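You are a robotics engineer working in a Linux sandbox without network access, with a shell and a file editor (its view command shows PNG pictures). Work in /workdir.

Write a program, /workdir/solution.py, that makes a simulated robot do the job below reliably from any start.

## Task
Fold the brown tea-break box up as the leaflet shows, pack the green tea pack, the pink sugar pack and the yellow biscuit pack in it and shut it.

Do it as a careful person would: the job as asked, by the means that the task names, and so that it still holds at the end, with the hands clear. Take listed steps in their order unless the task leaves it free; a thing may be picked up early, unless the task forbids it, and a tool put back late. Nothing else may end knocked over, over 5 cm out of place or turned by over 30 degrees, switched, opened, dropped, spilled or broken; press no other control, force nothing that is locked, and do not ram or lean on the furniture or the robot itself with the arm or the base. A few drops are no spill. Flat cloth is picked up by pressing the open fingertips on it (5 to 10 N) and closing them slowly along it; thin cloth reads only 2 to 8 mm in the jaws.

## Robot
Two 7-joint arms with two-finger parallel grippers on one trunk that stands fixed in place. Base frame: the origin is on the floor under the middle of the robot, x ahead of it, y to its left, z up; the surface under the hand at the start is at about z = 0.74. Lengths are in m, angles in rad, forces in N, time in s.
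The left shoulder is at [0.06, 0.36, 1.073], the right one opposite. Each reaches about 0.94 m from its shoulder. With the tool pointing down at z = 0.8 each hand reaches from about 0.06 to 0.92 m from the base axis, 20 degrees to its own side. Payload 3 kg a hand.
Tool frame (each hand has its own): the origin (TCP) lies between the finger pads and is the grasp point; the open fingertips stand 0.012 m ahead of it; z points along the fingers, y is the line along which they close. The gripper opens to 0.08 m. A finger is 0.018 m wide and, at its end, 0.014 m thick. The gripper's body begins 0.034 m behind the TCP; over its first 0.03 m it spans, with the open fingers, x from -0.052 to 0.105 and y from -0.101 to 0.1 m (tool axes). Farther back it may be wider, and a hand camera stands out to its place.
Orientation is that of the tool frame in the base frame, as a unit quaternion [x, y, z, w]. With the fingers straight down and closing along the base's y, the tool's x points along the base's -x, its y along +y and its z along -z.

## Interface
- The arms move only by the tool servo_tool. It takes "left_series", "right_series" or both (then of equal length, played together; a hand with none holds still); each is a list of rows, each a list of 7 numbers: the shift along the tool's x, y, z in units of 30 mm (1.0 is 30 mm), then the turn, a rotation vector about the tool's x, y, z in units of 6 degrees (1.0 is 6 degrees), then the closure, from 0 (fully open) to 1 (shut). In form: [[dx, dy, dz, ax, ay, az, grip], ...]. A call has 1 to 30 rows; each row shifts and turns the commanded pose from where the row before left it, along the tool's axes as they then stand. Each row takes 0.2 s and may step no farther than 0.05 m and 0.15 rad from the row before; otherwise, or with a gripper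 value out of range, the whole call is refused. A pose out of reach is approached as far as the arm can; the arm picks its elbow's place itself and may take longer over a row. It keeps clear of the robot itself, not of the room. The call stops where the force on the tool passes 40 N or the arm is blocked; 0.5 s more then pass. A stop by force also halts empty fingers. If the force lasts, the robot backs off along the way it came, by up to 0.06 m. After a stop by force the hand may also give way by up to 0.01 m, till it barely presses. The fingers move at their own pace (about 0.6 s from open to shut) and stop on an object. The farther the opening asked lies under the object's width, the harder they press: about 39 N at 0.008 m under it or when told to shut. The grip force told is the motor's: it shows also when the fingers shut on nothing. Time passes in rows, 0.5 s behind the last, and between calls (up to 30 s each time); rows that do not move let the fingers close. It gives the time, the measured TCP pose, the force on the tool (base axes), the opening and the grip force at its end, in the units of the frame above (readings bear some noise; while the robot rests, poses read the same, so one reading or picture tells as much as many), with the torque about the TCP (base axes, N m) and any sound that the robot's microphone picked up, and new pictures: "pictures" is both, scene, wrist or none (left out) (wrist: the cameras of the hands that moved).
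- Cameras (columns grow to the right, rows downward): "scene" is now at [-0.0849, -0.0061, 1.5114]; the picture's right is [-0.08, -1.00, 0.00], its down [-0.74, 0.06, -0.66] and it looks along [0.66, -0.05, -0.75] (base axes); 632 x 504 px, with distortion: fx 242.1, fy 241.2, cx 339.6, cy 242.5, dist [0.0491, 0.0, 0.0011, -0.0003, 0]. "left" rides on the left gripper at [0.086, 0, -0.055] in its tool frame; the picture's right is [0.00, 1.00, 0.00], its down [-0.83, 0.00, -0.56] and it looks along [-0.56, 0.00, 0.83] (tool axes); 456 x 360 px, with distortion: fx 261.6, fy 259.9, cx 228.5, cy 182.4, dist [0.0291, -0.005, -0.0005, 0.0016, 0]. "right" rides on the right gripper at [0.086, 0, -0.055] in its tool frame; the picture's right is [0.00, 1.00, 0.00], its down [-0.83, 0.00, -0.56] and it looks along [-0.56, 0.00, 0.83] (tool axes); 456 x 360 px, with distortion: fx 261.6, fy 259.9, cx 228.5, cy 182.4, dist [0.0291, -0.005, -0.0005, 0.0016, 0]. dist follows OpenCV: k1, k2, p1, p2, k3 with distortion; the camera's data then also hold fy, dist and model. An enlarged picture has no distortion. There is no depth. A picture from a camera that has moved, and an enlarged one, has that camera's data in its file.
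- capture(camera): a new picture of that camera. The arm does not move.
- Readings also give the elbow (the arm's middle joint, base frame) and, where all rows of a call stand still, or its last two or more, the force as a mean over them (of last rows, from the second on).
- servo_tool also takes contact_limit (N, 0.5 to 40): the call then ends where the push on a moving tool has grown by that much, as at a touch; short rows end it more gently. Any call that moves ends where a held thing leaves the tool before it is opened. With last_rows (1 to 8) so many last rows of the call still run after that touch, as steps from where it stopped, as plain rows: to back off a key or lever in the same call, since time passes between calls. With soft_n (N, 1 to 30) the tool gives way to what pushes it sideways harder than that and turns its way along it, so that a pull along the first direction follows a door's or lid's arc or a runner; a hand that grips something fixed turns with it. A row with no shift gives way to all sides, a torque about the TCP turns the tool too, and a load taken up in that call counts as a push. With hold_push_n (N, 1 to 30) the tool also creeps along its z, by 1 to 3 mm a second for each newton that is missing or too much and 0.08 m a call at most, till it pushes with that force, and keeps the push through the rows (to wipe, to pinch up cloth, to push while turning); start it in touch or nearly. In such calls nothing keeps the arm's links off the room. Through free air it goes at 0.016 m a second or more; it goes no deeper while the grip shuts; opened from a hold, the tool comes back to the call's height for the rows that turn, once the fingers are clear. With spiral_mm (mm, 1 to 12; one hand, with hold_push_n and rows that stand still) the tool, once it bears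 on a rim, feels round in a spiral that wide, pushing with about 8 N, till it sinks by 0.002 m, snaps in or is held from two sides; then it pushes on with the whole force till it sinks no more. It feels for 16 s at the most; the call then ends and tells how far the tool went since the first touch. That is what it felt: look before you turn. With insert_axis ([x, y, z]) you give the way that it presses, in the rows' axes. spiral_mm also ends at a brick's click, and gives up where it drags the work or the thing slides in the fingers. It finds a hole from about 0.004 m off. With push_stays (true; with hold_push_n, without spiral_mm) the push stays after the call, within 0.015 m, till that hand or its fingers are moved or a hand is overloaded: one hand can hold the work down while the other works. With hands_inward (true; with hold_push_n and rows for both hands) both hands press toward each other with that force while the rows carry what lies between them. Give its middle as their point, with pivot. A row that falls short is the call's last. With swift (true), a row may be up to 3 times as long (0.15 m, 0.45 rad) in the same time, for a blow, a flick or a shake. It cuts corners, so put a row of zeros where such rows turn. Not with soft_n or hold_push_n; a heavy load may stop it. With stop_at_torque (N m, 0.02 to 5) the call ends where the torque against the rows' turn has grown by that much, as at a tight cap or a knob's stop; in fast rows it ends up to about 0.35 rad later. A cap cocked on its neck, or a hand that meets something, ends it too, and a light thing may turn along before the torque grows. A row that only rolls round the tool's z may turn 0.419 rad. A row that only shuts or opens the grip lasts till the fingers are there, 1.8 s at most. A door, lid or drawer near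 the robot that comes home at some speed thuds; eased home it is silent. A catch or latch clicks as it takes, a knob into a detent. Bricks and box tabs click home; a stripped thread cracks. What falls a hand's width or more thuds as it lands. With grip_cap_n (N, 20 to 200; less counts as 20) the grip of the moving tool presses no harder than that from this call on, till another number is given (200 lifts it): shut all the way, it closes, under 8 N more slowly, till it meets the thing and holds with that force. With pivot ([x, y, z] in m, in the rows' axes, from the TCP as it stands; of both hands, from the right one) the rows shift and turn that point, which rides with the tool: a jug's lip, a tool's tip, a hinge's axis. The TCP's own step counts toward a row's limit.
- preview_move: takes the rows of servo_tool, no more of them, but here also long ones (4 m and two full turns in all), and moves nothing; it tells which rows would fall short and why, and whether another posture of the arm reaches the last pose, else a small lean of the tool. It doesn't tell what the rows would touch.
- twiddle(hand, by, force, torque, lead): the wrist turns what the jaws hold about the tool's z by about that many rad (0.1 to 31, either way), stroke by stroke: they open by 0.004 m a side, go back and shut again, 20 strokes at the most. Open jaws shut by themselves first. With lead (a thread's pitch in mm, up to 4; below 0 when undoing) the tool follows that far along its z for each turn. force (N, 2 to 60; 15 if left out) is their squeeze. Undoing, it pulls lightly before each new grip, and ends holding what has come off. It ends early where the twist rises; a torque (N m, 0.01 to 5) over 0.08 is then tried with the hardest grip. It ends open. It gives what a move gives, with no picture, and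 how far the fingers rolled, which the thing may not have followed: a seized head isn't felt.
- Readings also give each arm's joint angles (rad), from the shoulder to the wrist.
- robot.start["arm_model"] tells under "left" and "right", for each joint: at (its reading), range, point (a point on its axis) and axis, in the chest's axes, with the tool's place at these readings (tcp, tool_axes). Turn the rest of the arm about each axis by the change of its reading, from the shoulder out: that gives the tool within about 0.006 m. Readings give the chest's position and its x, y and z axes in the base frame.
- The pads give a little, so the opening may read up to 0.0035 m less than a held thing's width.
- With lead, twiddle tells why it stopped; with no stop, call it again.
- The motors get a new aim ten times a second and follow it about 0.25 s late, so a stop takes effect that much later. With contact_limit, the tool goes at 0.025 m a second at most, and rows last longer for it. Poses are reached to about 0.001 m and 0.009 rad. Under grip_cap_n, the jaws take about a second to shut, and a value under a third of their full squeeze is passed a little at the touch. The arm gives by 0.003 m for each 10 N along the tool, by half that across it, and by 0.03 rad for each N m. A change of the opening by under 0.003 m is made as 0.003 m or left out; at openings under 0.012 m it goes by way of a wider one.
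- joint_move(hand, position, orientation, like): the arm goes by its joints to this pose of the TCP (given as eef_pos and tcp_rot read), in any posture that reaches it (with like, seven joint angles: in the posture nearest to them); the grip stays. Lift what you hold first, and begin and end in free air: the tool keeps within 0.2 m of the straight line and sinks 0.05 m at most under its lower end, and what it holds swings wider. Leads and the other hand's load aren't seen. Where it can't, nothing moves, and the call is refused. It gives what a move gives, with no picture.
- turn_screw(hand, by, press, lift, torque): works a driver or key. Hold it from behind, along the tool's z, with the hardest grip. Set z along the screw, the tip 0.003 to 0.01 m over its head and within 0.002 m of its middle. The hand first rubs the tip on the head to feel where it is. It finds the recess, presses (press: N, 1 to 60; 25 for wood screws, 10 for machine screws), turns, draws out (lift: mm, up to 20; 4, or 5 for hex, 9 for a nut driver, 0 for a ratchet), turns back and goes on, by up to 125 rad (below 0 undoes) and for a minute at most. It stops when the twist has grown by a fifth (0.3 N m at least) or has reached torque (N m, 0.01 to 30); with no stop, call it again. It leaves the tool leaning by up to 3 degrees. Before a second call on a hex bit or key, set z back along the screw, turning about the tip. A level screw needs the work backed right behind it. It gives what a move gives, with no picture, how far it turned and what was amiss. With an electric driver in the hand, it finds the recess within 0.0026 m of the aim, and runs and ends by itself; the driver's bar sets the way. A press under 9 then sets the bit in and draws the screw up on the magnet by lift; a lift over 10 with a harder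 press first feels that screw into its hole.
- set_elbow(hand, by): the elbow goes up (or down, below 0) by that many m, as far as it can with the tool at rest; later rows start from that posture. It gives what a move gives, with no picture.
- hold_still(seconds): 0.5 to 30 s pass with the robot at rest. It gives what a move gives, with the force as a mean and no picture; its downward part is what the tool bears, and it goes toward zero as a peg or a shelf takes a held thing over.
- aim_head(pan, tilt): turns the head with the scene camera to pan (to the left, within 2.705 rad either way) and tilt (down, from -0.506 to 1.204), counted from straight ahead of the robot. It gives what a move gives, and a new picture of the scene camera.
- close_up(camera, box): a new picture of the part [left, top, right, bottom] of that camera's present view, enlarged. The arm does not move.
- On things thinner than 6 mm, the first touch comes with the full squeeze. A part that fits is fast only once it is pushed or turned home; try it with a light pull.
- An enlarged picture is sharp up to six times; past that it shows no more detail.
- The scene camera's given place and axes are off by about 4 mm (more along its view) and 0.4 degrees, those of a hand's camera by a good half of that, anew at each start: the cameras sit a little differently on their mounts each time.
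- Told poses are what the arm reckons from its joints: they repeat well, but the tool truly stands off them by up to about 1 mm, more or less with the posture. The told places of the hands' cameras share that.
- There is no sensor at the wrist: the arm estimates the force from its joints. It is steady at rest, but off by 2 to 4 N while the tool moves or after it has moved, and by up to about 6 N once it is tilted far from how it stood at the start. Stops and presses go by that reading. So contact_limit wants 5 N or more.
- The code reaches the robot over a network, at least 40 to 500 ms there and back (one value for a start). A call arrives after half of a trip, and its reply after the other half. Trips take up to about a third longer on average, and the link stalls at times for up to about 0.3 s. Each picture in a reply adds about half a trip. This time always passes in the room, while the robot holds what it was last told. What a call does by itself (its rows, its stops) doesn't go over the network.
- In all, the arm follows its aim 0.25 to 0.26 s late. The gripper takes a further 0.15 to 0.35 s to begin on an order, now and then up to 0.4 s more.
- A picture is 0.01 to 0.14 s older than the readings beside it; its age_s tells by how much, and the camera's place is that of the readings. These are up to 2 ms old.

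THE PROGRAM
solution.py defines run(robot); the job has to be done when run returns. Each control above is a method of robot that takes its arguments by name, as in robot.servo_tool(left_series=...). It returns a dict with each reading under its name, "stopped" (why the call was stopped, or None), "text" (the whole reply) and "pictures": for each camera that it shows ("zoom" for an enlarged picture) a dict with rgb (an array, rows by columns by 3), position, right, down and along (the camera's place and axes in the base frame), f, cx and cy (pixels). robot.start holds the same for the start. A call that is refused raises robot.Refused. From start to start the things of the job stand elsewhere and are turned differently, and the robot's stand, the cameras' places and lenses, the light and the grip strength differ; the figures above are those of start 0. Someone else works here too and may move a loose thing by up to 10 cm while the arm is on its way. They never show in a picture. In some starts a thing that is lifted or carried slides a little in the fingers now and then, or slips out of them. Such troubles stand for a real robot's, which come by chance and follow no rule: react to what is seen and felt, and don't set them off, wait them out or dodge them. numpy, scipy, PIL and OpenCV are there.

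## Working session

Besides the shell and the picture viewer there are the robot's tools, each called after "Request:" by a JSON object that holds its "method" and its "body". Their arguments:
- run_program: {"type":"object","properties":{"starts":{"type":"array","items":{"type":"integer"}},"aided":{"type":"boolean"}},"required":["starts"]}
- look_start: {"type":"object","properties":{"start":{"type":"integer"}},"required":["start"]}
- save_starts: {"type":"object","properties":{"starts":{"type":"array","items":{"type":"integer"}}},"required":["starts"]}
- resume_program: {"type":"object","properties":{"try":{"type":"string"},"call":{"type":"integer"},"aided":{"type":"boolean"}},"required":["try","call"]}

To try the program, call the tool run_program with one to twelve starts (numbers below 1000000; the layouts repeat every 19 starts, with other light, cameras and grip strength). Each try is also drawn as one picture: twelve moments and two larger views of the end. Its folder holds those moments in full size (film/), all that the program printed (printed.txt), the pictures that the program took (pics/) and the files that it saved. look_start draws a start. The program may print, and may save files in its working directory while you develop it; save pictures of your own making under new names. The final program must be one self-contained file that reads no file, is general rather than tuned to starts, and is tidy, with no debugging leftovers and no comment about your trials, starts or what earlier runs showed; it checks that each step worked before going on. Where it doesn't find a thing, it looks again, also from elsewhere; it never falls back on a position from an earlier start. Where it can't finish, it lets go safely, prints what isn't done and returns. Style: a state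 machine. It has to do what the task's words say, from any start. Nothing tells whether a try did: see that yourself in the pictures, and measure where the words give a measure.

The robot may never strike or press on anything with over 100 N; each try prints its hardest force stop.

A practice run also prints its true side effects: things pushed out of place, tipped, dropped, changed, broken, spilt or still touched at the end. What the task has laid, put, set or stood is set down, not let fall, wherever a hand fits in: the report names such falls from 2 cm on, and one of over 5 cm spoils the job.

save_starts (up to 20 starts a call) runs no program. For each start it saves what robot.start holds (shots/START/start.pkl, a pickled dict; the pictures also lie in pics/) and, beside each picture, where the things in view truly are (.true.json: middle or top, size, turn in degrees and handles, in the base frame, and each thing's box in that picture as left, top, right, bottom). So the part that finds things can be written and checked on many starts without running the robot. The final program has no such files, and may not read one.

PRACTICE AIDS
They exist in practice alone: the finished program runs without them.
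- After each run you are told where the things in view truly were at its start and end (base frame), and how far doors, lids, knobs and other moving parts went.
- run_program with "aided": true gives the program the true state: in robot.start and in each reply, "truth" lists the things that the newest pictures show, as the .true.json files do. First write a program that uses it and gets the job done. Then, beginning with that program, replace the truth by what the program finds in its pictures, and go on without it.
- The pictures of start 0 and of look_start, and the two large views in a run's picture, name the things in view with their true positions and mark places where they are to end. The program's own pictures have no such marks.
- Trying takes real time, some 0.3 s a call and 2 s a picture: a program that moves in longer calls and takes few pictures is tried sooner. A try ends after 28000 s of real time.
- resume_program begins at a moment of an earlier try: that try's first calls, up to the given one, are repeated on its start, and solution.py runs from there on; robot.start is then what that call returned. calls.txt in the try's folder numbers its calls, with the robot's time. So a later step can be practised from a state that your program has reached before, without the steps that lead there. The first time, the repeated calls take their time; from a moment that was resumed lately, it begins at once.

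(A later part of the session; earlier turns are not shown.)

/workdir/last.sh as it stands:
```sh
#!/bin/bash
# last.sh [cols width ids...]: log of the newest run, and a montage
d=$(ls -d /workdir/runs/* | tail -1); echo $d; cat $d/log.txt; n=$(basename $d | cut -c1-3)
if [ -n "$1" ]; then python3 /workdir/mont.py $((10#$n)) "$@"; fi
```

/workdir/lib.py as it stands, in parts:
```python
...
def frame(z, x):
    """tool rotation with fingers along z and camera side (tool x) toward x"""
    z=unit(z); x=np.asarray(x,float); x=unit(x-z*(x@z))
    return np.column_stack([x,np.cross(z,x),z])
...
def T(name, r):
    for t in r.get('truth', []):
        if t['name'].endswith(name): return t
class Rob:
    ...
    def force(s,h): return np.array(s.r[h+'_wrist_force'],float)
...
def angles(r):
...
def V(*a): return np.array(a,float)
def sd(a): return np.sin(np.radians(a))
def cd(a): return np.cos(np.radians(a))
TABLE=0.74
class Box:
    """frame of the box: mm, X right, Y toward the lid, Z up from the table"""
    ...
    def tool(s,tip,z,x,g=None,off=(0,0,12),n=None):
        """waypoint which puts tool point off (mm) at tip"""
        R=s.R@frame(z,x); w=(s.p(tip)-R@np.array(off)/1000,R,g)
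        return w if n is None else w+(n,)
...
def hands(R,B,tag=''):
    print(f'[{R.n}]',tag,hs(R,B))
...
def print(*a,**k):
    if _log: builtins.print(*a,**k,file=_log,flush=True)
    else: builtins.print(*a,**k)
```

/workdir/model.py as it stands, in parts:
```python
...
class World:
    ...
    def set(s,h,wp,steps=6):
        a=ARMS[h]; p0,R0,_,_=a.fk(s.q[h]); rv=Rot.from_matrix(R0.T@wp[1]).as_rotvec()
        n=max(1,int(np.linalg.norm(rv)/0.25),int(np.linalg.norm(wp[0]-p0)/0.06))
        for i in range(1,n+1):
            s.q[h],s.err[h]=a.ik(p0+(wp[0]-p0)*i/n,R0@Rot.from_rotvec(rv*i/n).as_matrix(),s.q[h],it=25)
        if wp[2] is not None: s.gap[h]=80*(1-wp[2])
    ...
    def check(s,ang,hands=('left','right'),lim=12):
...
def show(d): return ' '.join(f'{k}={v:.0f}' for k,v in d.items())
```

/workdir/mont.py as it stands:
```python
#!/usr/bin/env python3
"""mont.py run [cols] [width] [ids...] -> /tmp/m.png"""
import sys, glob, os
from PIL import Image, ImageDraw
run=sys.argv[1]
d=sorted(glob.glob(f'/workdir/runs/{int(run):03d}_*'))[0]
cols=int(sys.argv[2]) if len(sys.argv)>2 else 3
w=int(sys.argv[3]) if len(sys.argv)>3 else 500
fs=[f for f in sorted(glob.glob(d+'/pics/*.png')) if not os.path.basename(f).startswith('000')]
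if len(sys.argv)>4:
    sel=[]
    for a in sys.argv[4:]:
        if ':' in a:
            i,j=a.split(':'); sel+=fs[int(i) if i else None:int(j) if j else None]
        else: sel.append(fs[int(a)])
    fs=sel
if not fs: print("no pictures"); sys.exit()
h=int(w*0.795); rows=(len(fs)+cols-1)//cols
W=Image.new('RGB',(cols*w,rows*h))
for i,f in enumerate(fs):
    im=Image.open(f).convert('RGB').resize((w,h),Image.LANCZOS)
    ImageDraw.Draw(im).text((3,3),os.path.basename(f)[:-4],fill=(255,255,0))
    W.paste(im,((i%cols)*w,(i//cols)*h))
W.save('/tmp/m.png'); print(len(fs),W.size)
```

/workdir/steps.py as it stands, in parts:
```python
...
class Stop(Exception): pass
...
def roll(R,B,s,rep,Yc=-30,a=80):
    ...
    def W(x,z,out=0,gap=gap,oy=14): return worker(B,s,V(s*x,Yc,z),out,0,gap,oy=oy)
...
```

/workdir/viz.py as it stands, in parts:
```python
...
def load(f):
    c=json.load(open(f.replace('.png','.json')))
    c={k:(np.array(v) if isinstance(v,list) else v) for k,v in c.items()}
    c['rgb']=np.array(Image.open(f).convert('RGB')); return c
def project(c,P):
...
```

```bash
cd /workdir && ./last.sh 5 320 | sed -E 's/ [lr](Be|Fe|I|O|T)=[0-9]+//g'
```

```text
/workdir/runs/066_start1
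[12] gripped | l(-299.5,-37.3,149.5) F(1,-4,2) g79.9 | r(319.3,-3.1,7.8) F(-0,-1,1) g44.3 e-0.34
[16] over: B=90 F=90 | box (0,0,1) 0 0 | l(-299.4,-37.5,149.5) F(-0,-3,0) g79.9 | r(-41.6,-9.2,98.0) F(0,-1,0) g44.3 e-0.21
    gr(-262.0,235.0,9.0)/-15/0 pi(-41.0,-1.0,99.0)/0/12 ye(225.0,91.0,9.0)/-88/0
[19] in: B=90 F=90 | box (0,0,1) 0 0 | l(-299.5,-37.6,149.5) F(-0,-3,-0) g79.9 | r(-48.6,-4.7,19.6) F(1,-2,2) g43.9 e-0.19
    gr(-262.0,235.0,9.0)/-15/0 pi(-49.0,3.0,17.0)/1/12 ye(225.0,91.0,9.0)/-88/0
[21] out: F=90 rLw=6 | box (0,0,1) 0 0 | l(-299.7,-37.4,149.3) F(-0,-2,0) g79.9 | r(301.2,-39.9,152.1) F(0,-2,-0) g79.9 e-0.36
    gr(-262.0,235.0,9.0)/-15/0 pi(-50.0,3.0,11.0)/0/0 ye(225.0,91.0,9.0)/-88/0
[26] gripped | l(-299.6,-37.7,149.5) F(-1,-3,0) g79.9 | r(233.6,91.9,12.4) F(-0,-0,1) g48.2 e-0.27
[30] over: B=90 F=90 rLw=6 | box (0,0,1) 0 0 | l(-299.5,-37.7,149.5) F(0,-3,0) g79.9 | r(8.9,-8.1,97.9) F(-0,-1,-1) g48.2 e-0.18
    gr(-262.0,235.0,9.0)/-15/0 pi(-50.0,3.0,11.0)/0/0 ye(9.0,1.0,95.0)/0/0
[33] in: B=90 F=90 | box (0,0,1) 0 0 | l(-299.6,-37.7,149.5) F(1,-3,-0) g79.9 | r(-13.2,0.3,25.7) F(1,-1,1) g48.2 e-0.14
    gr(-262.0,235.0,9.0)/-15/0 pi(-61.0,4.0,11.0)/0/0 ye(-13.0,10.0,22.0)/0/0
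[35] out: F=90 rLw=6 | box (0,0,1) 0 0 | l(-299.8,-37.6,149.4) F(1,-3,-1) g79.9 | r(301.8,-39.3,152.5) F(-0,1,1) g79.9 e-0.37
    gr(-262.0,235.0,9.0)/-15/0 pi(-61.0,4.0,11.0)/0/0 ye(-13.0,10.0,12.0)/0/0
[40] gripped | l(-263.2,227.5,5.0) F(1,-1,0) g54.4 | r(301.6,-39.8,152.3) F(-0,1,0) g79.9 e-0.37
[44] over: B=90 F=90 lLw=1 rLw=6 | box (94,-11,1) -4 0 | l(46.1,-9.2,95.5) F(0,-3,-0) g54.4 | r(301.6,-39.6,152.2) F(-0,-1,-0) g79.9 e-0.36
    gr(45.0,-2.0,99.0)/0/12 pi(30.0,-2.0,11.0)/-4/0 ye(81.0,2.0,12.0)/-4/0
  STOPPED: stopped in row 6 (left hand): the force on the tool passed its limit at 43 N (the readings are from after the stop); the commanded pose is now the mea
[47] stop: B=90 F=90 lLw=1 rLw=6 | box (91,-8,1) -3 0 | l(48.1,-7.0,43.7) F(-1,-1,2) g54.4 | r(301.8,-39.7,152.2) F(1,-1,-0) g79.9 e-0.36
    gr(48.0,-0.0,48.0)/0/9 pi(28.0,-0.0,11.0)/-3/0 ye(78.0,5.0,12.0)/-3/0
16 (1600, 1016)
```

View /tmp/m.png

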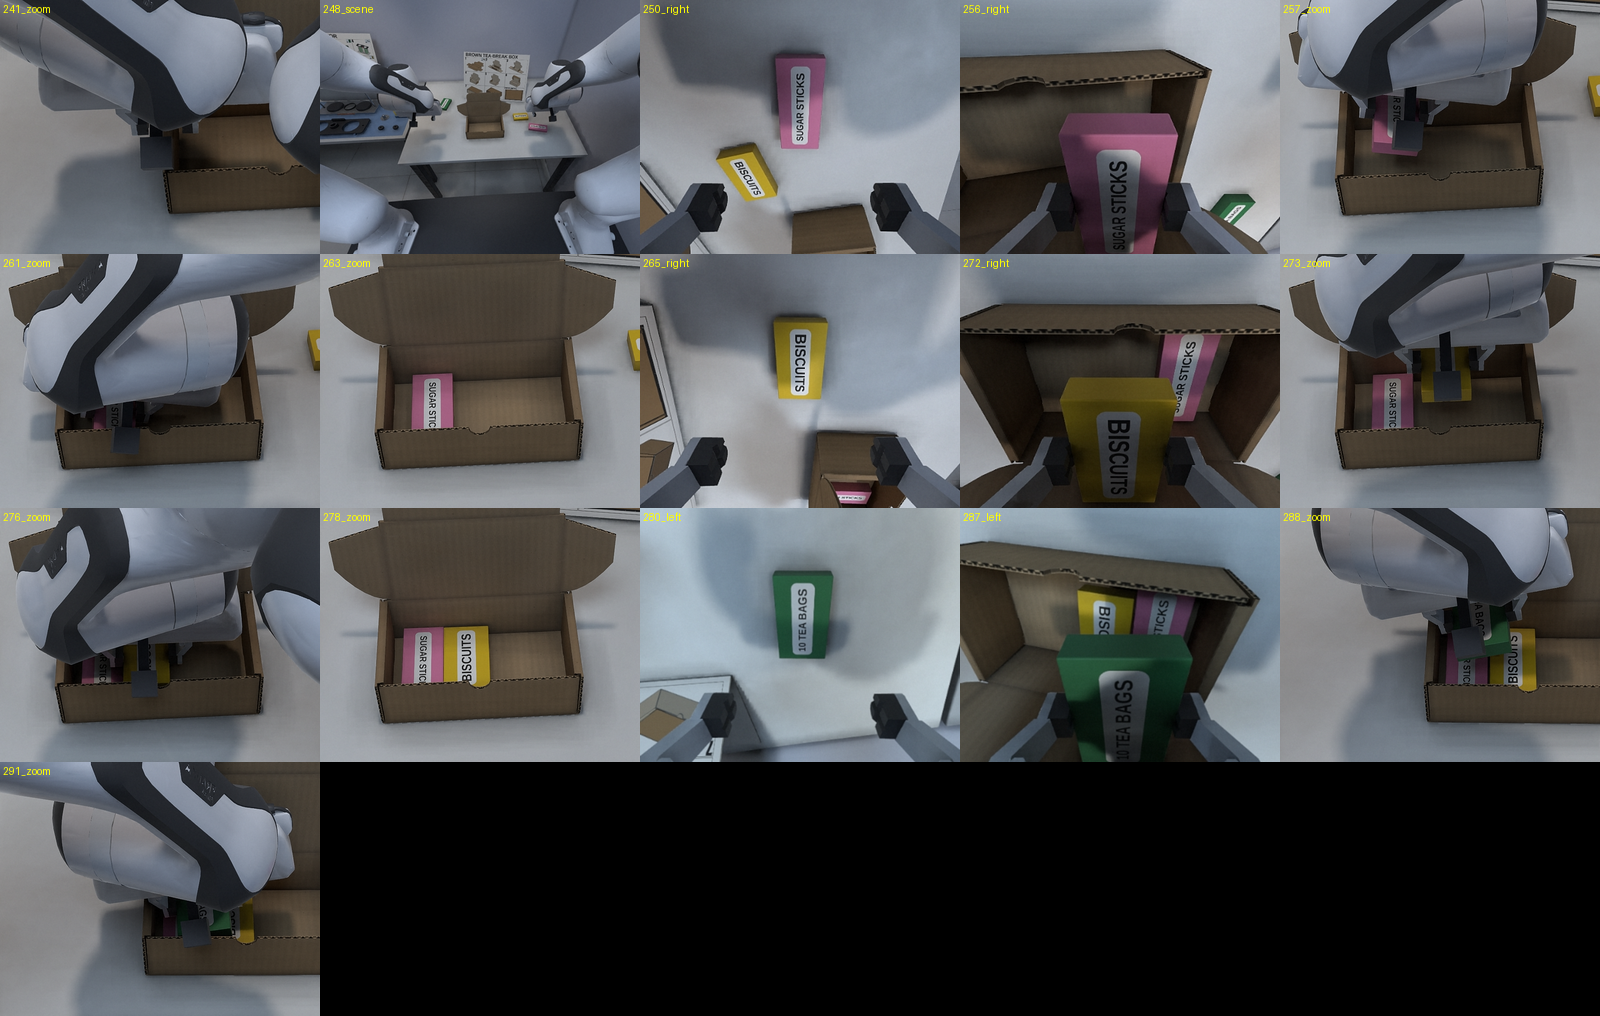

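```bash
cd /workdir && ls runs/066_start1/film runs/066_start1; tail -12 runs/066_start1/calls.txt; cat > t.py <<'E'
from model import *
from steps import *
ER=dict(F=90,B=90,rO=90,rT=90,rI=90,lO=90,lT=90,lI=90,rFe=90,lFe=90,rBe=90,lBe=90)
B=Box(.53,0,-90); W=World(B); h='left'; s=-1; off=8
x,y,yaw=.764,.262,165
d=V(cd(yaw),sd(yaw),0); d*=np.sign(d@V(-cd(30),-s*sd(30),0)); Rm=frame(-Z,d)
Q=lambda X,Y,z,t=-12,g=.3: B.tool(V(X,Y-off,z),V(-sd(t),0,-cd(t)),V(0,-1,0),g)
wps=[(V(x,y,TABLE+.047)+d*off/1000,Rm,.3),Q(s*230,-10,40,0),Q(s*220,-10,90,0),Q(46,0,95)]
for a,b in zip(wps,wps[1:]):
    for t in np.linspace(0,1,6):
        W.set(h,(a[0]+(b[0]-a[0])*t,a[1]@Rot.from_rotvec(Rot.from_matrix(a[1].T@b[1]).as_rotvec()*t).as_matrix(),.3)); print(show(W.check(ER,hands=('left',))))
    print('--')
E
python3 t.py
```

```text
runs/066_start1:
calls.txt
film
film.png
log.txt
pics
printed.txt
solution.py

runs/066_start1/film:
00_281s.png
01_281s.png
02_293s.png
03_293s.png
04_311s.png
05_311s.png
06_329s.png
07_329s.png
08_350s.png
09_350s.png
10_354s.png
11_354s.png
234 340.8 s servo_tool
235 340.9 s capture
236 342.1 s servo_tool
237 343.3 s servo_tool
238 345.5 s servo_tool
239 346.4 s servo_tool
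240 350.2 s servo_tool
241 350.3 s capture
242 350.5 s close_up
243 352.2 s servo_tool
244 353.9 s servo_tool
245 354.0 s close_up



l.body-lLw=10
l.body-lLw=6

--






--






--
```

View /workdir/runs/066_start1/film.png

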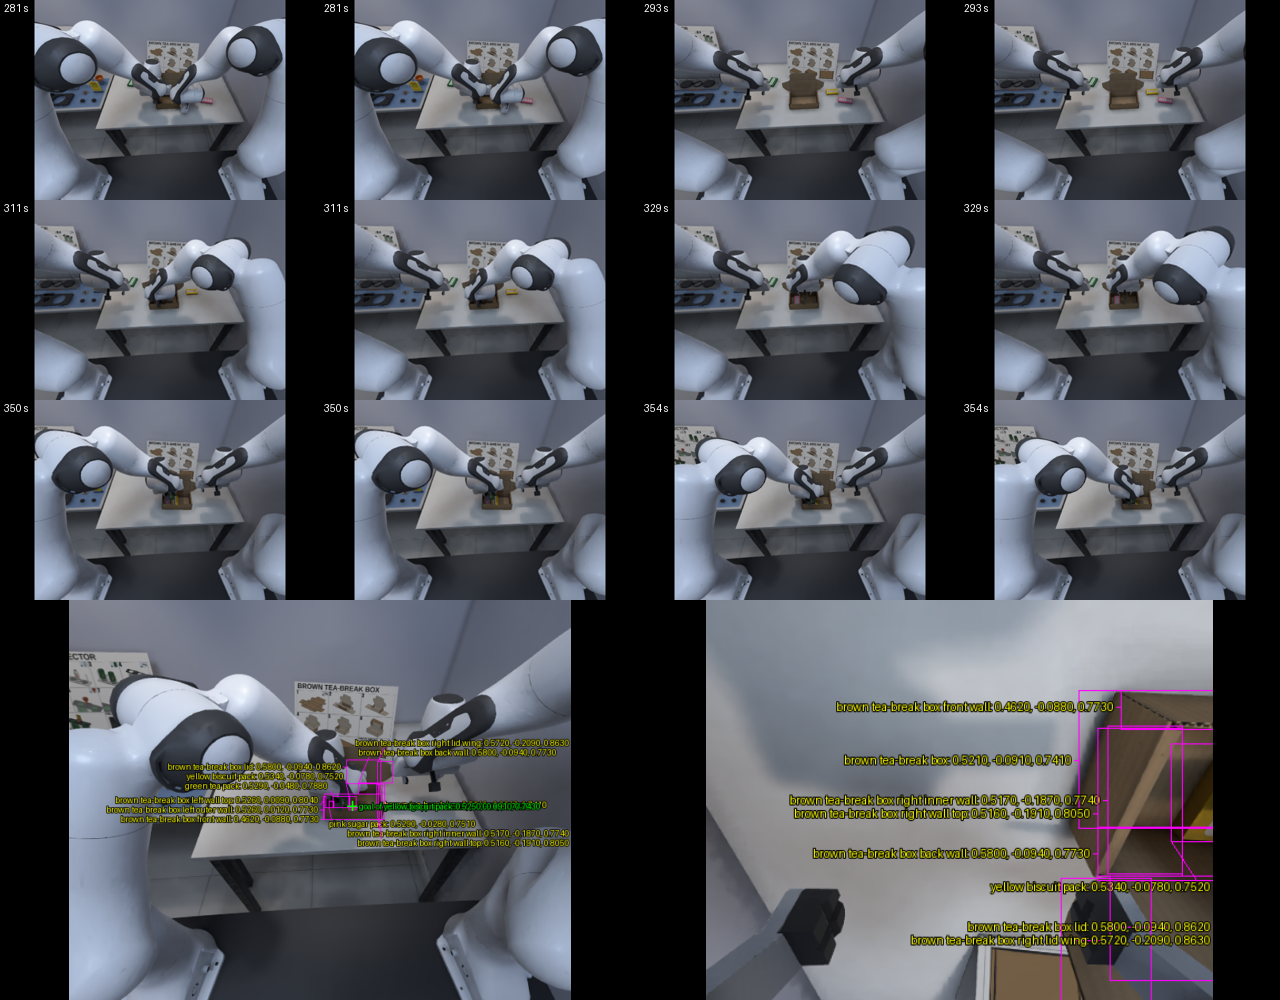

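```bash
cd /workdir
cat runs/066_start1/pics/263_zoom.json; echo; cat runs/066_start1/pics/248_scene.json; echo; cat runs/066_start1/pics/250_right.json; echo; ls runs/066_start1/pics | head; python3 - <<'E'
import json
t=json.load(open('/workdir/shots/1/pics/000_scene.true.json'))
for o in t[:8]: print(o)
E
python3 - <<'E'
import pickle,numpy as np
st=pickle.load(open('/workdir/shots/1/start.pkl','rb'))
for h in ('left','right'):
    print({k:np.round(v,3).tolist() if not isinstance(v,str) else v for k,v in st['arm_model'][h].items()})
E
```

```text
{"position": [-0.085, -0.0047, 1.5113], "right": [-0.0552, -0.9985, -0.0002], "down": [-0.7476, 0.0415, -0.6628], "along": [0.6618, -0.0365, -0.7488], "f": 1759.5, "cx": 388.2, "cy": 244.2, "age_s": 0.025}
{"position": [-0.085, -0.0045, 1.5113], "right": [-0.0551, -0.9985, -0.0001], "down": [-0.7476, 0.0413, -0.6628], "along": [0.6618, -0.0365, -0.7488], "f": 328.6, "cx": 339.6, "cy": 242.5, "fy": 327.5, "dist": [0.0491, 0.0, 0.0011, -0.0003, 0], "model": "radial", "age_s": 0.025}
{"position": [0.5042, -0.402, 0.929], "right": [-0.9717, 0.2362, -0.0064], "down": [0.1915, 0.8033, 0.5639], "along": [0.1384, 0.5468, -0.8258], "f": 261.6, "cx": 228.5, "cy": 182.4, "fy": 259.9, "dist": [0.0291, -0.005, -0.0005, 0.0016, 0], "model": "radial", "age_s": 0.042}
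241_zoom.json
241_zoom.png
248_scene.json
248_scene.png
250_right.json
250_right.png
256_right.json
256_right.png
257_zoom.json
257_zoom.pngTraceback (most recent call last):
  File "<stdin>", line 3, in <module>
KeyError: slice(None, 8, None)
Traceback (most recent call last):
  File "<stdin>", line 4, in <module>
numpy._core._exceptions._UFuncOutputCastingError: Cannot cast ufunc 'multiply' output from dtype('float64') to dtype('bool') with casting rule 'same_kind'
```

```bash
cd /workdir && python3 - <<'E'
import json,pickle,numpy as np
t=json.load(open('/workdir/shots/1/pics/000_scene.true.json'))
print(t.keys())
L=[v for v in t.values() if isinstance(v,list) and v and isinstance(v[0],dict)][0]
for o in L[:7]: print(o)
st=pickle.load(open('/workdir/shots/1/start.pkl','rb'))
for h in ('left','right'): print(st['arm_model'][h])
print(st['text'][-700:])
E
```

```text
dict_keys(['time_s', 'things'])
{'name': 'brown tea-break box', 'centre': [0.456, 0.022, 0.741], 'size': [0.206, 0.118, 0.003], 'yaw': -88.0, 'tilt': 0, 'foot_top_z': [0.74, 0.743], 'box': [282, 260, 358, 300]}
{'name': 'green tea pack', 'centre': [0.764, 0.262, 0.749], 'size': [0.1, 0.056, 0.018], 'yaw': 165.0, 'tilt': 0, 'foot_top_z': [0.74, 0.758], 'box': [233, 195, 260, 219]}
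{'name': 'brown tea-break box inside', 'top': [0.46, 0.022, 0.743], 'size': [0.162, 0.091], 'yaw': -88.0}
{'name': 'pink sugar pack', 'centre': [0.527, -0.311, 0.748], 'size': [0.105, 0.045, 0.017], 'yaw': -104.0, 'tilt': 0, 'foot_top_z': [0.74, 0.757], 'box': [411, 243, 449, 263]}
{'name': 'yellow biscuit pack', 'centre': [0.62, -0.225, 0.749], 'size': [0.09, 0.05, 0.018], 'yaw': 92.0, 'tilt': 0, 'foot_top_z': [0.74, 0.758], 'box': [381, 224, 412, 240]}
{'name': 'brown tea-break box right lid wing', 'centre': [0.639, -0.088, 0.741], 'handles': [[0.652, -0.111, 0.741]], 'moves': 'turns', 'axis': [-1.0, -0.03, 0.0], 'pivot': [0.636, -0.065, 0.741], 'now': 0.0, 'shut_open': [90.0, 0.0], 'box': [344, 220, 363, 244]}
{'name': 'brown tea-break box right inner wall', 'centre': [0.462, -0.182, 0.741], 'handles': [[0.463, -0.206, 0.741]], 'moves': 'turns', 'axis': [-1.0, -0.03, 0.0], 'pivot': [0.461, -0.151, 0.741], 'now': 0.0, 'shut_open': [90.0, 0.0], 'box': [377, 259, 405, 292]}
{'at': [0.3173, -0.04171, 0.10891, 2.14361, 0.00524, 1.03934, 0.42394], 'range': [[-2.86234, 2.86234], [-1.72788, 1.72788], [-2.86234, 2.86234], [0.10472, 3.03687], [-2.86234, 2.86234], [-0.57596, 3.12414], [-3.64774, 2.07694]], 'point': [[0.06, 0.36, 0.0], [0.06, 0.36, 0.0], [0.0475, 0.3641, 0.3157], [0.1225, 0.33, 0.3191], [0.4623, 0.1764, 0.1957], [0.4623, 0.1764, 0.1957], [0.5425, 0.1402, 0.0887]], 'axis': [[0.0, 0.0, -1.0], [0.312, 0.9501, 0.0], [0.0396, -0.013, -0.9991], [0.4134, 0.9105, 0.0045], [-0.7859, 0.3543, 0.5068], [0.411, 0.9116, 0.0], [0.0, 0.0, 1.0]], 'slides': [False, False, False, False, False, False, False], 'tcp': [0.5425, 0.1402, -0.0113], 'tool_axes': [[-1.0, -0.0004, 0.0], [-0.0004, 1.0, 0.0], [0.0, 0.0, -1.0]]}
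{'at': [0.07226, 0.17139, 0.07121, 2.07171, -0.01449, 0.89902, 0.15237], 'range': [[-2.86234, 2.86234], [-1.72788, 1.72788], [-2.86234, 2.86234], [0.10472, 3.03687], [-2.86234, 2.86234], [-0.57596, 3.12414], [-3.64774, 2.07694]], 'point': [[0.06, -0.36, 0.0], [0.06, -0.36, 0.0], [0.1137, -0.3561, 0.3114], [0.1942, -0.3444, 0.2973], [0.5422, -0.2924, 0.1229], [0.5422, -0.2924, 0.1229], [0.6292, -0.279, 0.0159]], 'axis': [[0.0, 0.0, 1.0], [-0.0723, 0.9974, 0.0], [0.17, 0.0123, 0.9854], [-0.1419, 0.9898, 0.0121], [0.7737, 0.1186, -0.6224], [-0.1509, 0.9886, 0.0007], [-0.0001, 0.0007, -1.0]], 'slides': [False, False, False, False, False, False, False], 'tcp': [0.6292, -0.2789, -0.0841], 'tool_axes': [[-1.0, 0.0009, 0.0001], [0.0009, 1.0, 0.0007], [-0.0001, 0.0007, -1.0]]}
eft_tcp_rot: [0.0, 1.0, 0.0, 0.0]
left_wrist_force: [0.0, 0.0, 0.0]
left_wrist_torque: [0.0, 0.0, 0.0]
left_finger_gap: 0.0799
left_grip_force: 0.0
left_joint angles: [0.318, -0.042, 0.108, 2.143, 0.005, 1.04, 0.424]
left_elbow: [0.1221, 0.3299, 1.392]
right_eef_pos: [0.6295, -0.2788, 0.9888]
right_tcp_rot: [0.0, 1.0, 0.0, 0.0]
right_wrist_force: [0.0, 0.0, 0.0]
right_wrist_torque: [0.0, 0.0, 0.0]
right_finger_gap: 0.0799
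right_grip_force: 0.1
right_joint angles: [0.072, 0.171, 0.072, 2.072, -0.014, 0.899, 0.152]
right_elbow: [0.1941, -0.344, 1.37]
chest position: [-0.0001, -0.0001, 1.0731]
chest axes: [[1.0, 0.0004, 0.0], [-0.0004, 1.0, 0.0], [0.0, 0.0, 1.0]]
head pan, tilt: [-0.056, 0.846]
```

```bash
mkdir -p /workdir/parts && cd /workdir && cat > parts/a_base.py <<'E'
"""Fold a roll-end mailer box, pack three packs in it and shut it.

Lengths are in mm and angles in degrees; they are converted where the robot is called.
The box's own frame has its origin under the middle of the base, X to the right, Y toward the
lid and Z up.  A "side" is -1 for left and +1 for right, both for the box and for the hands.
"""
from collections import namedtuple
from itertools import product

import cv2
import numpy as np
from scipy.spatial import cKDTree
from scipy.spatial.transform import Rotation

HAND = {-1: "left", 1: "right"}
TABLE_HEIGHT = 740.0


class Trouble(Exception):
    """A step did not work."""


# ------------------------------------------------------------------------------------ geometry

def vec(*values):
    return np.array(values, float)


EX, EY, EZ = np.eye(3)


def sin(degrees):
    return np.sin(np.radians(degrees))


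def cos(degrees):
    return np.cos(np.radians(degrees))


def heading(x, y):
    return np.degrees(np.arctan2(y, x))


def wrap(degrees, middle=0.0, period=360.0):
    return (degrees - middle + period / 2) % period + middle - period / 2


def unit(v):
    return np.asarray(v, float) / np.linalg.norm(v)


def turn(axis, degrees):
    x, y, z = axis
    k = np.array([[0, -z, y], [z, 0, -x], [-y, x, 0]])
    return np.eye(3) + sin(degrees) * k + (1 - cos(degrees)) * k @ k


def turn_between(a, b):
    """The rotation vector (rad), in the axes of a, that leads from a to b."""
    return Rotation.from_matrix(a.T @ b).as_rotvec()


def tool_axes(fingers, camera):
    """The tool's axes with the fingers along one direction and the camera toward another."""
    z = unit(fingers)
    x = unit(camera - z * (camera @ z))
    return np.column_stack([x, np.cross(z, x), z])


def leaning(toward, degrees):
    """The fingers' direction when the wrist leans toward a level direction."""
    return -toward * sin(degrees) - EZ * cos(degrees)


class Pose(namedtuple("Pose", "pos rot gap rows", defaults=(1,))):
    """A waypoint: the TCP, the tool's axes, the jaws' opening and the least number of rows."""

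    def moved(self, shift):
        return self._replace(pos=self.pos + shift)

    def raised(self, height):
        return self.moved(EZ * height)

    def backed(self, distance):
        return self.moved(-self.rot[:, 2] * distance)

    def opened(self, gap, rows=4):
        return self._replace(gap=gap, rows=rows)

    def lasting(self, rows):
        return self._replace(rows=rows)

    def pushing(self, force):
        """The waypoint sunk into the work so that the arm's give presses with this force."""
        return self.moved(self.rot @ (vec(0.16, 0.16, 0.3) * (self.rot.T @ force)))


class Place:
    """A frame that lies on the table."""

    def __init__(self, x, y, yaw, z):
        self.origin, self.yaw, self.axes = vec(x, y, z), yaw, turn(EZ, yaw)

    def world(self, points):
        return np.asarray(points, float) @ self.axes.T + self.origin

    def local(self, points):
        return (np.asarray(points, float) - self.origin) @ self.axes

    def way(self, x, y, z=0.0):
        return self.axes @ vec(x, y, z)

    def pose(self, point, fingers, camera, gap, spot=(0, 0, 12)):
        """The waypoint that puts a spot of the tool (by default between its tips) at a point."""
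        rot = self.axes @ tool_axes(fingers, camera)
        return Pose(self.world(point) - rot @ vec(*spot), rot, gap)


# ------------------------------------------------------------------------------------ the things

CARD = 3.0
Panel = namedtuple("Panel", "parent hinge axis outline")
PACKS = {"pink": vec(105, 45, 17), "yellow": vec(90, 50, 18), "green": vec(100, 56, 18)}


def part(side, name):
    return f"{HAND[side]} {name}"


def blank_panels():
    """The blank as it lies flat: each panel with the hinge that joins it to its parent."""
    def both_halves(half):
        return half + [(-x, y) for x, y in reversed(half)]

    panels = {
        "base": Panel(None, None, None, both_halves([(103.3, -59), (103.3, 59)])),
        "front": Panel("base", (0, -59), -EX, both_halves([(100, -120.5), (100, -59)])),
        "back": Panel("base", (0, 59), EX, both_halves([(100, 59), (100, 122)])),
        "lid": Panel("back", (0, 122), EX, both_halves([(92, 122), (92, 236.5)])),
        "tuck": Panel("lid", (0, 236.5), EX,
                      both_halves([(88, 236.5), (88, 274), (83, 287), (70, 292.6)]))}
    ear = [(100, 61), (150, 61), (153, 65), (153, 103), (130, 117), (100, 118.5)]
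    flaps = (
        ("outer", "base", 103.3, [(103.3, -59.5), (166.3, -59.5), (166.3, 59.5), (103.3, 59.5)]),
        ("top", "outer", 166.3, [(166.3, -55.5), (173.1, -55.5), (173.1, 55.5), (166.3, 55.5)]),
        ("inner", "top", 173.1, [(173.1, -55.5), (232.5, -52.5), (232.5, 52.5), (173.1, 55.5)]),
        ("back ear", "back", 100, ear),
        ("front ear", "front", 100, [(x, -y) for x, y in ear]),
        ("wing", "lid", 92, [(92, 124), (103, 127), (115, 135), (130, 151), (145.5, 171),
                             (145.5, 208), (92, 227)]))
    for side, (name, parent, hinge, outline) in product(HAND, flaps):
        panels[part(side, name)] = Panel(parent if parent in panels else part(side, parent),
                                         (side * hinge, 0), -side * EY,
                                         [(side * x, y) for x, y in outline])
    return panels


PANELS = blank_panels()
FLAT = {name: 0.0 for name in PANELS if name != "base"}


def panel_frames(shape):
    """Where each panel is, for a dict with the box's x, y, z, yaw and its creases' angles."""
    frames = {"base": (turn(EZ, shape["yaw"]), vec(shape["x"], shape["y"], shape["z"]))}
    for name in FLAT:
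        panel = PANELS[name]
        rot, shift = frames[panel.parent]
        fold, hinge = turn(panel.axis, shape[name]), vec(*panel.hinge, CARD / 2)
        frames[name] = (rot @ fold, shift + rot @ (hinge - fold @ hinge))
    return frames


def place_of(shape):
    return Place(shape["x"], shape["y"], shape["yaw"], shape["z"])


def rim_points(outline, step=4.0):
    """Points along a convex outline, and the outward normal at each."""
    corners = np.array(outline, float)
    points, normals = [], []
    for a, b in zip(corners, np.roll(corners, -1, axis=0)):
        count = max(1, int(np.linalg.norm(b - a) / step))
        normal = unit([b[1] - a[1], a[0] - b[0], 0])
        normal *= np.sign(normal[:2] @ (a - corners.mean(axis=0)))
        points += [(*(a + (b - a) * (i + 0.5) / count), 0) for i in range(count)]
        normals += [normal] * count
    return np.array(points), np.array(normals)


RIMS = {name: rim_points(panel.outline) for name, panel in PANELS.items()}
E
cat > dev.py <<'E'
"""helpers for offline work"""
import sys, json, glob, pickle, numpy as np, cv2
from PIL import Image
np.set_printoptions(precision=1, suppress=True, linewidth=200)
def parts(*names):
    ns={}
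    for f in sorted(glob.glob('/workdir/parts/*.py')):
        if not names or f.split('/')[-1][0] in names: exec(compile(open(f).read(),f,'exec'),ns)
    return ns
def pic(f):
    c=json.load(open(f.replace('.png','.json')))
    c={k:(np.array(v) if isinstance(v,list) else v) for k,v in c.items()}
    c['rgb']=np.array(Image.open(f).convert('RGB')); return c
def shot(i): return pickle.load(open(f'/workdir/shots/{i}/start.pkl','rb'))
def shot_truth(i):
    T=json.load(open(f'/workdir/shots/{i}/pics/000_scene.true.json'))['things']; return T
def true_pose(T):
    b=[t for t in T if t['name'].endswith('tea-break box')]
    if not b: return None
    b=b[0]; yaw=b['yaw']
    return b['centre'][0]*1000,b['centre'][1]*1000,yaw
def sheet(ims,cols,f='/tmp/m.png',w=None):
    ims=[np.dstack([i]*3) if i.ndim==2 else i for i in ims]
    h0,w0=ims[0].shape[:2]
    if w: h0,w0=int(h0*w/w0),w
    ims=[cv2.resize(np.ascontiguousarray(i).astype(np.uint8),(w0,h0),interpolation=cv2.INTER_AREA) for i in ims]
    while len(ims)%cols: ims.append(ims[0]*0)
    Image.fromarray(np.vstack([np.hstack(ims[i:i+cols]) for i in range(0,len(ims),cols)])).save(f)
E
python3 - <<'E'
from dev import *
from viz import project
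for i in range(19):
    c=shot(i)['pictures']['scene']; T=shot_truth(i); x,y,yaw=true_pose(T); a=np.radians(yaw); R=np.array([[np.cos(a),-np.sin(a)],[np.sin(a),np.cos(a)]])
    def col(P):
        uv=project(c,np.atleast_2d(P)).round().astype(int); return c['rgb'][uv[:,1],uv[:,0]].astype(float)+6
    g=np.array([(u,v) for u in range(-80,81,20) for v in range(-100,260,20)])@R.T+[x,y]
    k=col(np.c_[g/1000,np.full(len(g),.743)]); c1=np.log(k[:,0]/k[:,2]); c2=np.log(k[:,1]/k[:,2])
    g=np.array([(x+u,y+s*v) for u in range(150,260,20) for v in range(190,260,20) for s in (-1,1)])
    t=col(np.c_[g/1000,np.full(len(g),.74)]); t1=np.log(t[:,0]/t[:,2]); t2=np.log(t[:,1]/t[:,2])
    s=''
    for o in T:
        if 'pack' in o['name']:
            a=np.radians(o['yaw']); P=np.array(o['centre'])+[-np.sin(a)*.018,np.cos(a)*.018,.009]; k=col(P)[0]; s+=f" {o['name'][:2]} {np.log(k[0]/k[2]):.2f},{np.log(k[1]/k[2]):.2f}"
    f=lambda v:np.percentile(v,[10,50,90]).round(2).tolist()
    print(i,'card',f(c1),f(c2)[1],'table',f(t1),f(t2)[1],int(np.median(t)),s)
E
```

```text
0 card [0.36, 0.4, 0.44] 0.25 table [-0.06, 0.01, 0.06] 0.03 164  gr -0.10,0.41 pi 0.32,-0.17 ye 0.46,0.37
1 card [0.28, 0.32, 0.35] 0.19 table [-0.05, -0.01, 0.87] -0.01 142  gr -0.19,0.37 pi 0.06,-0.25 ye 1.04,0.91
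2 card [0.31, 0.33, 0.36] 0.21 table [-0.1, -0.04, -0.01] -0.01 126  gr -0.09,0.36 pi 0.23,-0.22 ye 1.17,1.03
3 card [0.36, 0.4, 0.44] 0.22 table [0.06, 0.08, 0.11] 0.03 116  gr 0.01,0.05 pi 0.16,0.02 ye 1.34,1.18
4 card [0.35, 0.37, 0.39] 0.21 table [-0.07, 0.01, 0.28] -0.01 162  gr -0.30,0.39 pi 0.32,-0.25 ye 0.23,0.18
5 card [0.29, 0.32, 0.34] 0.19 table [-0.07, -0.04, 0.28] -0.02 126  gr -0.28,0.34 pi 0.15,-0.29 ye 0.92,0.86
6 card [0.32, 0.34, 0.37] 0.19 table [-0.09, -0.06, -0.02] -0.05 120  gr -0.24,0.31 pi 0.23,-0.18 ye 1.23,1.09
7 card [0.4, 0.42, 0.44] 0.24 table [0.03, 0.06, 0.1] 0.03 161  gr -0.11,0.45 pi 0.10,0.00 ye 1.16,1.01
8 card [0.41, 0.44, 0.46] 0.27 table [-0.05, 0.07, 0.3] 0.01 93  gr -0.07,0.50 pi 0.13,0.01 ye 0.41,0.32
9 card [0.22, 0.23, 0.25] 0.16 table [-0.13, -0.08, 0.16] -0.04 135  gr -0.31,0.31 pi 0.01,-0.09 ye 1.17,1.10
10 card [0.36, 0.38, 0.4] 0.2 table [-0.01, 0.01, 0.06] -0.01 153  gr 0.00,0.16 pi 0.20,-0.13 ye 0.33,0.25
11 card [0.31, 0.35, 0.39] 0.18 table [-0.17, -0.04, -0.01] -0.04 165  gr -0.03,-0.01 pi 0.10,-0.09 ye 0.78,0.67
12 card [0.45, 0.47, 0.49] 0.25 table [0.0, 0.1, 0.46] 0.03 164  gr 0.03,0.36 pi 0.24,-0.21 ye 1.29,1.10
13 card [0.33, 0.37, 0.4] 0.23 table [-0.01, 0.02, 0.27] 0.02 125  gr -0.05,0.44 pi 0.28,-0.20 ye 0.45,0.38
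14 card [0.25, 0.27, 0.28] 0.17 table [-0.27, -0.11, -0.1] -0.05 176  gr -0.21,0.13 pi 0.01,-0.19 ye 1.24,1.12
15 card [0.36, 0.38, 0.41] 0.24 table [-0.06, 0.01, 0.03] 0.02 135  gr -0.08,0.33 pi 0.08,-0.12 ye 0.44,0.41
16 card [0.34, 0.4, 0.43] 0.22 table [0.04, 0.1, 0.13] 0.03 152  gr 0.06,0.44 pi 0.29,-0.17 ye 0.97,0.79
17 card [0.31, 0.32, 0.33] 0.21 table [-0.07, -0.06, -0.04] -0.01 139  gr -0.23,0.32 pi 0.12,-0.18 ye 0.56,0.49
18 card [0.27, 0.32, 0.37] 0.2 table [-0.1, -0.03, 0.02] 0.0 128  gr -0.03,0.11 pi 0.07,-0.01 ye 0.02,0.03
```

```bash
cd /workdir && cat > parts/b_sight.py <<'E'


# ------------------------------------------------------------------------------------ seeing

class View:
    """A picture, with its camera's told place corrected by the mounting error."""

    def __init__(self, camera, picture, mounts):
        self.camera, self.picture, self.mounts = camera, picture, mounts
        self.told_axes = np.column_stack([picture[k] for k in ("right", "down", "along")])
        self.told_eye = vec(*picture["position"]) * 1000
        self.height, self.width = picture["rgb"].shape[:2]
        logs = np.log(cv2.GaussianBlur(picture["rgb"].astype(np.float32), (0, 0), 0.7) + 6)
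        self.red, self.green = logs[..., 0] - logs[..., 2], logs[..., 1] - logs[..., 2]
        self.light = logs.mean(axis=2)
        self.colours = {
            "green": self.green - np.maximum(self.red, 0) > 0.17,
            "pink": np.minimum(self.red - 0.13, 0) - self.green > 0.06,
            "yellow": (self.green > 0.55) & (self.green > 0.72 * self.red) & (self.red > 0.6)}
        self.brown = np.minimum(self.red, 0.9)

    def eye(self):
        return self.told_eye + self.told_axes @ self.mounts[self.camera][:3]

    def project(self, points):
        """Pixels and depths of points of the room."""
        tilt = Rotation.from_rotvec(self.mounts[self.camera][3:], degrees=True).as_matrix()
        seen = (points - self.eye()) @ (self.told_axes @ tilt)
        depth = np.maximum(seen[..., 2], 1.0)
        x, y = np.clip(seen[..., 0] / depth, -2, 2), np.clip(seen[..., 1] / depth, -2, 2)
        pic = self.picture
        k1, k2, p1, p2, k3 = pic.get("dist", np.zeros(5))
        r2 = x * x + y * y
        scale = 1 + r2 * (k1 + r2 * (k2 + r2 * k3))
        x, y = (x * scale + 2 * p1 * x * y + p2 * (r2 + 2 * x * x),
                y * scale + 2 * p2 * x * y + p1 * (r2 + 2 * y * y))
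        return np.stack([pic["cx"] + pic["f"] * x, pic["cy"] + pic.get("fy", pic["f"]) * y], -1), depth

    def shows(self, pixels, border=3):
        return ((pixels >= border) & (pixels < vec(self.width, self.height) - 1 - border)).all(-1)

    def read(self, layer, pixels):
        """A layer's values at a table of pixels; nan outside the picture."""
        pixels = pixels.astype(np.float32)
        return cv2.remap(layer.astype(np.float32), pixels[..., 0], pixels[..., 1],
                         cv2.INTER_LINEAR, borderValue=np.nan)

    def from_above(self, layer, xs, ys, z):
        """A layer as a map of a level plane, with x down the rows and y along them."""
        grid = np.stack([*np.meshgrid(xs, ys, indexing="ij"), np.full((len(xs), len(ys)), z)], -1)
        return self.read(layer, self.project(grid)[0])


class Outline:
    """The edges at which the box, in a given shape, stands out against the room in a view."""

    def __init__(self, view, shape):
        self.view = view
        frames, covered = panel_frames(shape), np.zeros((view.height, view.width), np.uint8)
        found = []
        for index, (name, (points, normals)) in enumerate(RIMS.items()):
            rot, shift = frames[name]
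            to_eye = (view.eye() - shift) @ rot - points
            upper = (to_eye[:, 2] > CARD / 2) != ((to_eye * normals).sum(axis=1) > 0)
            rim = points + np.outer(upper, EZ * CARD)
            pixels, depth = view.project(rim @ rot.T + shift)
            run = view.project((rim + np.cross(EZ, normals)) @ rot.T + shift)[0] - pixels
            out = run[:, ::-1] * (1, -1) / (np.linalg.norm(run, axis=1, keepdims=True) + 1e-9)
            out *= np.sign(((pixels - pixels.mean(axis=0)) * out).sum(axis=1, keepdims=True))
            cv2.fillConvexPoly(covered, cv2.convexHull(np.int32(pixels * 8)), 1, shift=3)
            found.append((np.full(len(rim), index), rim, pixels, out, depth / view.picture["f"]))
        panel, rim, pixels, out, grain = map(np.concatenate, zip(*found))
        beside = pixels[:, None] + out[:, None] * vec(1.8, 4.0)[:, None]
        keep = view.shows(pixels) & (view.read(covered, beside).sum(axis=1) < 0.3)
        self.panel, self.rim, self.pixels = panel[keep], rim[keep], pixels[keep]
        self.out, self.grain = out[keep], grain[keep]

    def points(self, frames):
        rots, shifts = map(np.array, zip(*(frames[name] for name in RIMS)))
        return np.einsum("nij,nj->ni", rots[self.panel], self.rim) + shifts[self.panel]

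    def match(self, reach):
        """Look, up to reach to either side of each edge point, for a step from brown to not."""
        self.seen, self.offset = np.zeros(len(self.rim), bool), np.zeros(len(self.rim))
        if not len(self.rim):
            return
        steps = np.arange(-1, 1.01, 1 / 24) * np.maximum(reach / self.grain, 2.5)[:, None]
        spots = self.pixels[:, None] + self.out[:, None] * steps[..., None]
        fall = sum(sign * self.view.read(self.view.brown, spots - self.out[:, None] * sign * far)
                   for sign, far in product((1, -1), (0.8, 1.8))) / 2
        fall = np.nan_to_num(fall)
        best = np.argmax(fall * (1 - 0.3 * np.linspace(-1, 1, fall.shape[1]) ** 2), axis=1)
        rows = np.arange(len(best))
        peak = fall[rows, best]
        near = np.abs(steps - steps[rows, best][:, None]) < 2.5
        weight = near * np.maximum(fall - 0.6 * peak[:, None], 0) + 1e-9
        self.offset = (weight * steps).sum(axis=1) / weight.sum(axis=1)
        self.seen = (peak > 0.09) & (best > 0) & (best < fall.shape[1] - 1)

    def misses(self, frames):
        """How far (mm) the matched edges lie outside the model's."""
        moved = ((self.view.project(self.points(frames))[0] - self.pixels) * self.out).sum(axis=1)
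        return ((self.offset - moved) * self.grain)[self.seen]


Fit = namedtuple("Fit", "shape doubt support")


def fit_box(views, shape, spread, mount_spread=None, reaches=(14, 8, 4, 2.5)):
    """Fit the entries of a shape named in spread, and any cameras' mounts, to the views.

    Gives the shape, the standard error of each entry and, for each panel, the length of its
    outline that was found where the model has it and the length that was looked for.
    """
    shape, mounts, mount_spread = dict(shape), views[0].mounts, mount_spread or {}
    slots = [(shape, key) for key in spread] + [(mounts[c], i) for c in mount_spread for i in range(6)]
    sigma = np.concatenate([list(spread.values()), *mount_spread.values()])
    prior = vec(*(holder[key] for holder, key in slots))
    values = prior.copy()

    def misses(trial):
        for (holder, key), value in zip(slots, trial):
            holder[key] = value
        frames = panel_frames(shape)
        return np.concatenate([outline.misses(frames) for outline in outlines])

    for reach in reaches:
        outlines = [Outline(view, shape) for view in views]
        for outline in outlines:
            outline.match(reach)
        miss = misses(values)
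        slope = np.column_stack([(misses(values + 0.01 * e) - miss) / 0.01 for e in np.eye(len(slots))])
        step = np.zeros(len(slots))
        for scale in np.linspace(1.0, 0.3, 6) * reach:
            weight = np.maximum(1 - ((miss + slope @ step) / (scale + 0.8)) ** 2, 0) ** 2 / 1.5 ** 2
            normal = slope.T @ (slope * weight[:, None]) + np.diag(sigma ** -2.0)
            step = np.linalg.solve(normal, (prior - values) / sigma ** 2 - slope.T @ (weight * miss))
        values = values + step
        miss = misses(values)
    sought = np.concatenate([outline.panel for outline in outlines])
    found = np.concatenate([outline.panel[outline.seen] for outline in outlines])[np.abs(miss) < 1.6]
    support = {name: 4 * vec((found == i).sum(), (sought == i).sum()) for i, name in enumerate(RIMS)}
    return Fit(shape, dict(zip(spread, np.sqrt(np.diag(np.linalg.inv(normal))))), support)


def search_box(view, shape, shift, swing, pivot=(0, 50, 0)):
    """The shape moved by up to shift, and turned by up to swing, to where the view shows it."""
    outline = Outline(view, shape)
    if len(outline.rim) < 20:
        return shape
    points = outline.points(panel_frames(shape))[::3]
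    outward = outline.out[::3] * 8 / outline.grain[::3, None]
    centre, brown = place_of(shape).world(pivot), cv2.GaussianBlur(view.brown, (0, 0), 3)
    steps = np.arange(-shift, shift + 1, 10)
    shifts = vec(*((x, y, 0) for x, y in product(steps, steps)))
    best = (-np.inf, None, None)
    for angle in np.arange(-swing, swing + 1, 4):
        pixels = view.project((points - centre) @ turn(EZ, angle).T + centre + shifts[:, None])[0]
        out = outward @ turn(EZ, angle)[:2, :2]
        fall = view.read(brown, pixels - out) - view.read(brown, pixels + out)
        score = np.clip(np.nan_to_num(fall), -0.3, 0.3).mean(axis=1)
        best = max(best, (score.max(), angle, tuple(shifts[score.argmax()])))
    _, angle, shift = best
    x, y, _ = turn(EZ, angle) @ (place_of(shape).origin - centre) + centre + shift
    return dict(shape, x=x, y=y, yaw=wrap(shape["yaw"] + angle))


def brownest_spot(view, z):
    """The middle of the largest brown patch on the table."""
    xs, ys = np.arange(200, 950, 10), np.arange(-450, 451, 10)
    brown = np.nan_to_num(view.from_above(view.brown * ~view.colours["yellow"], xs, ys, z))
    brown = cv2.GaussianBlur(np.clip(brown - np.median(brown), 0, 0.3), (0, 0), 8)
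    i, j = np.unravel_index(brown.argmax(), brown.shape)
    return xs[i], ys[j]
E
cat >> dev.py <<'E'
def overlay(ns,view,shape,reach=2.5,k=2):
    o=ns['Outline'](view,shape); o.match(reach)
    im=cv2.resize(view.picture['rgb'],None,fx=k,fy=k,interpolation=cv2.INTER_CUBIC)
    im=np.clip(im*1.25,0,255).astype(np.uint8)
    for p,s,off,g in zip(o.pixels,o.seen,o.offset,o.grain):
        cv2.circle(im,tuple(np.int32((p*k+(k-1)/2)*8)),8,(0,255,0) if s and abs(off*g)<1.6 else (255,0,0),-1,shift=3)
    return im
E
cat > t.py <<'E'
from dev import *
import time
ns=parts('a','b'); globals().update(ns)
ims=[]
for i in range(19):
    t0=time.time()
    mounts={c:np.zeros(6) for c in ('scene','left','right')}
    v=View('scene',shot(i)['pictures']['scene'],mounts)
    x,y=brownest_spot(v,740)
    sh=dict(FLAT,x=x-50,y=y,z=740,yaw=-90)
    sh=search_box(v,sh,70,180)
    f=fit_box([v],sh,dict(x=20,y=20,yaw=8))
    tx,ty,tyaw=true_pose(shot_truth(i))
    print(i,np.array([f.shape['x']-tx,f.shape['y']-ty,wrap(f.shape['yaw']-tyaw)]),np.array([sh['x']-tx,sh['y']-ty,wrap(sh['yaw']-tyaw)]),sum(f.support.values()),np.array(list(f.doubt.values())),round(time.time()-t0,1))
E
python3 t.py
```

```text
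0 [10.6  2.   0.4] [7. 6. 1.] [ 808. 1516.] [0.2 0.3 0.1] 0.3
1 [ 5.4  3.2 -0.4] [ 4.  8. -2.] [1064. 1560.] [0.2 0.3 0.1] 0.3
2 [-3.8 -5.5 -0.1] [-1.9 -1.5  2. ] [1028. 1548.] [0.2 0.2 0.1] 0.3
3 [ 6.8  7.2 -0.1] [ 2.9  6.2 -1. ] [1072. 1548.] [0.2 0.2 0.1] 0.3
4 [15.7  1.2 -0. ] [12.3  1.7 -2. ] [1112. 1536.] [0.2 0.2 0.1] 0.3
5 [ 7.6 -3.2  0.2] [ 6.6 -6.5 -1. ] [1052. 1532.] [0.2 0.2 0.1] 0.3
6 [-1.3  2.7 -0.1] [-3.9  0.5 -1. ] [1052. 1544.] [0.2 0.2 0.1] 0.3
7 [-5.3  2.9 -0.2] [-3.  2.  1.] [ 752. 1548.] [0.2 0.2 0.1] 0.3
8 [-9.6 -1.5 -0.5] [-7.  0. -2.] [ 992. 1540.] [0.2 0.2 0.1] 0.4
9 [-2.3 -6.5 -0.6] [ 0.9 -1.5  0. ] [ 968. 1540.] [0.2 0.2 0.1] 0.4
10 [2.6 1.9 0.3] [1. 5. 1.] [ 868. 1516.] [0.2 0.3 0.1] 0.4
11 [-0.6 13.2  0.4] [ 1.9 10.2 -2. ] [ 920. 1508.] [0.2 0.2 0.1] 0.4
12 [ 1.4 -2.4 -0.4] [ 2.5 -5.6  1. ] [ 916. 1536.] [0.2 0.2 0.1] 0.3
13 [-6.7  3.4  0. ] [-9.1  6.5 -1. ] [ 920. 1564.] [0.2 0.2 0.1] 0.3
14 [ 3.7 -9.  -0.3] [ 2.1 -8.5 -1. ] [1148. 1548.] [0.2 0.2 0.1] 0.4
15 [-2.1  5.  -0.7] [-0.5  1.   1. ] [ 820. 1528.] [0.2 0.2 0.1] 0.4
16 [-1.5  6.5 -0.1] [1.5 5.8 0. ] [1064. 1572.] [0.2 0.2 0.1] 0.3
17 [2.6 5.1 0. ] [8. 4. 2.] [1252. 1560.] [0.2 0.2 0.1] 0.4
18 [ 3.3 19.5  0.4] [ 4.9 20.8  0. ] [ 956. 1540.] [0.2 0.3 0.1] 0.4
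```

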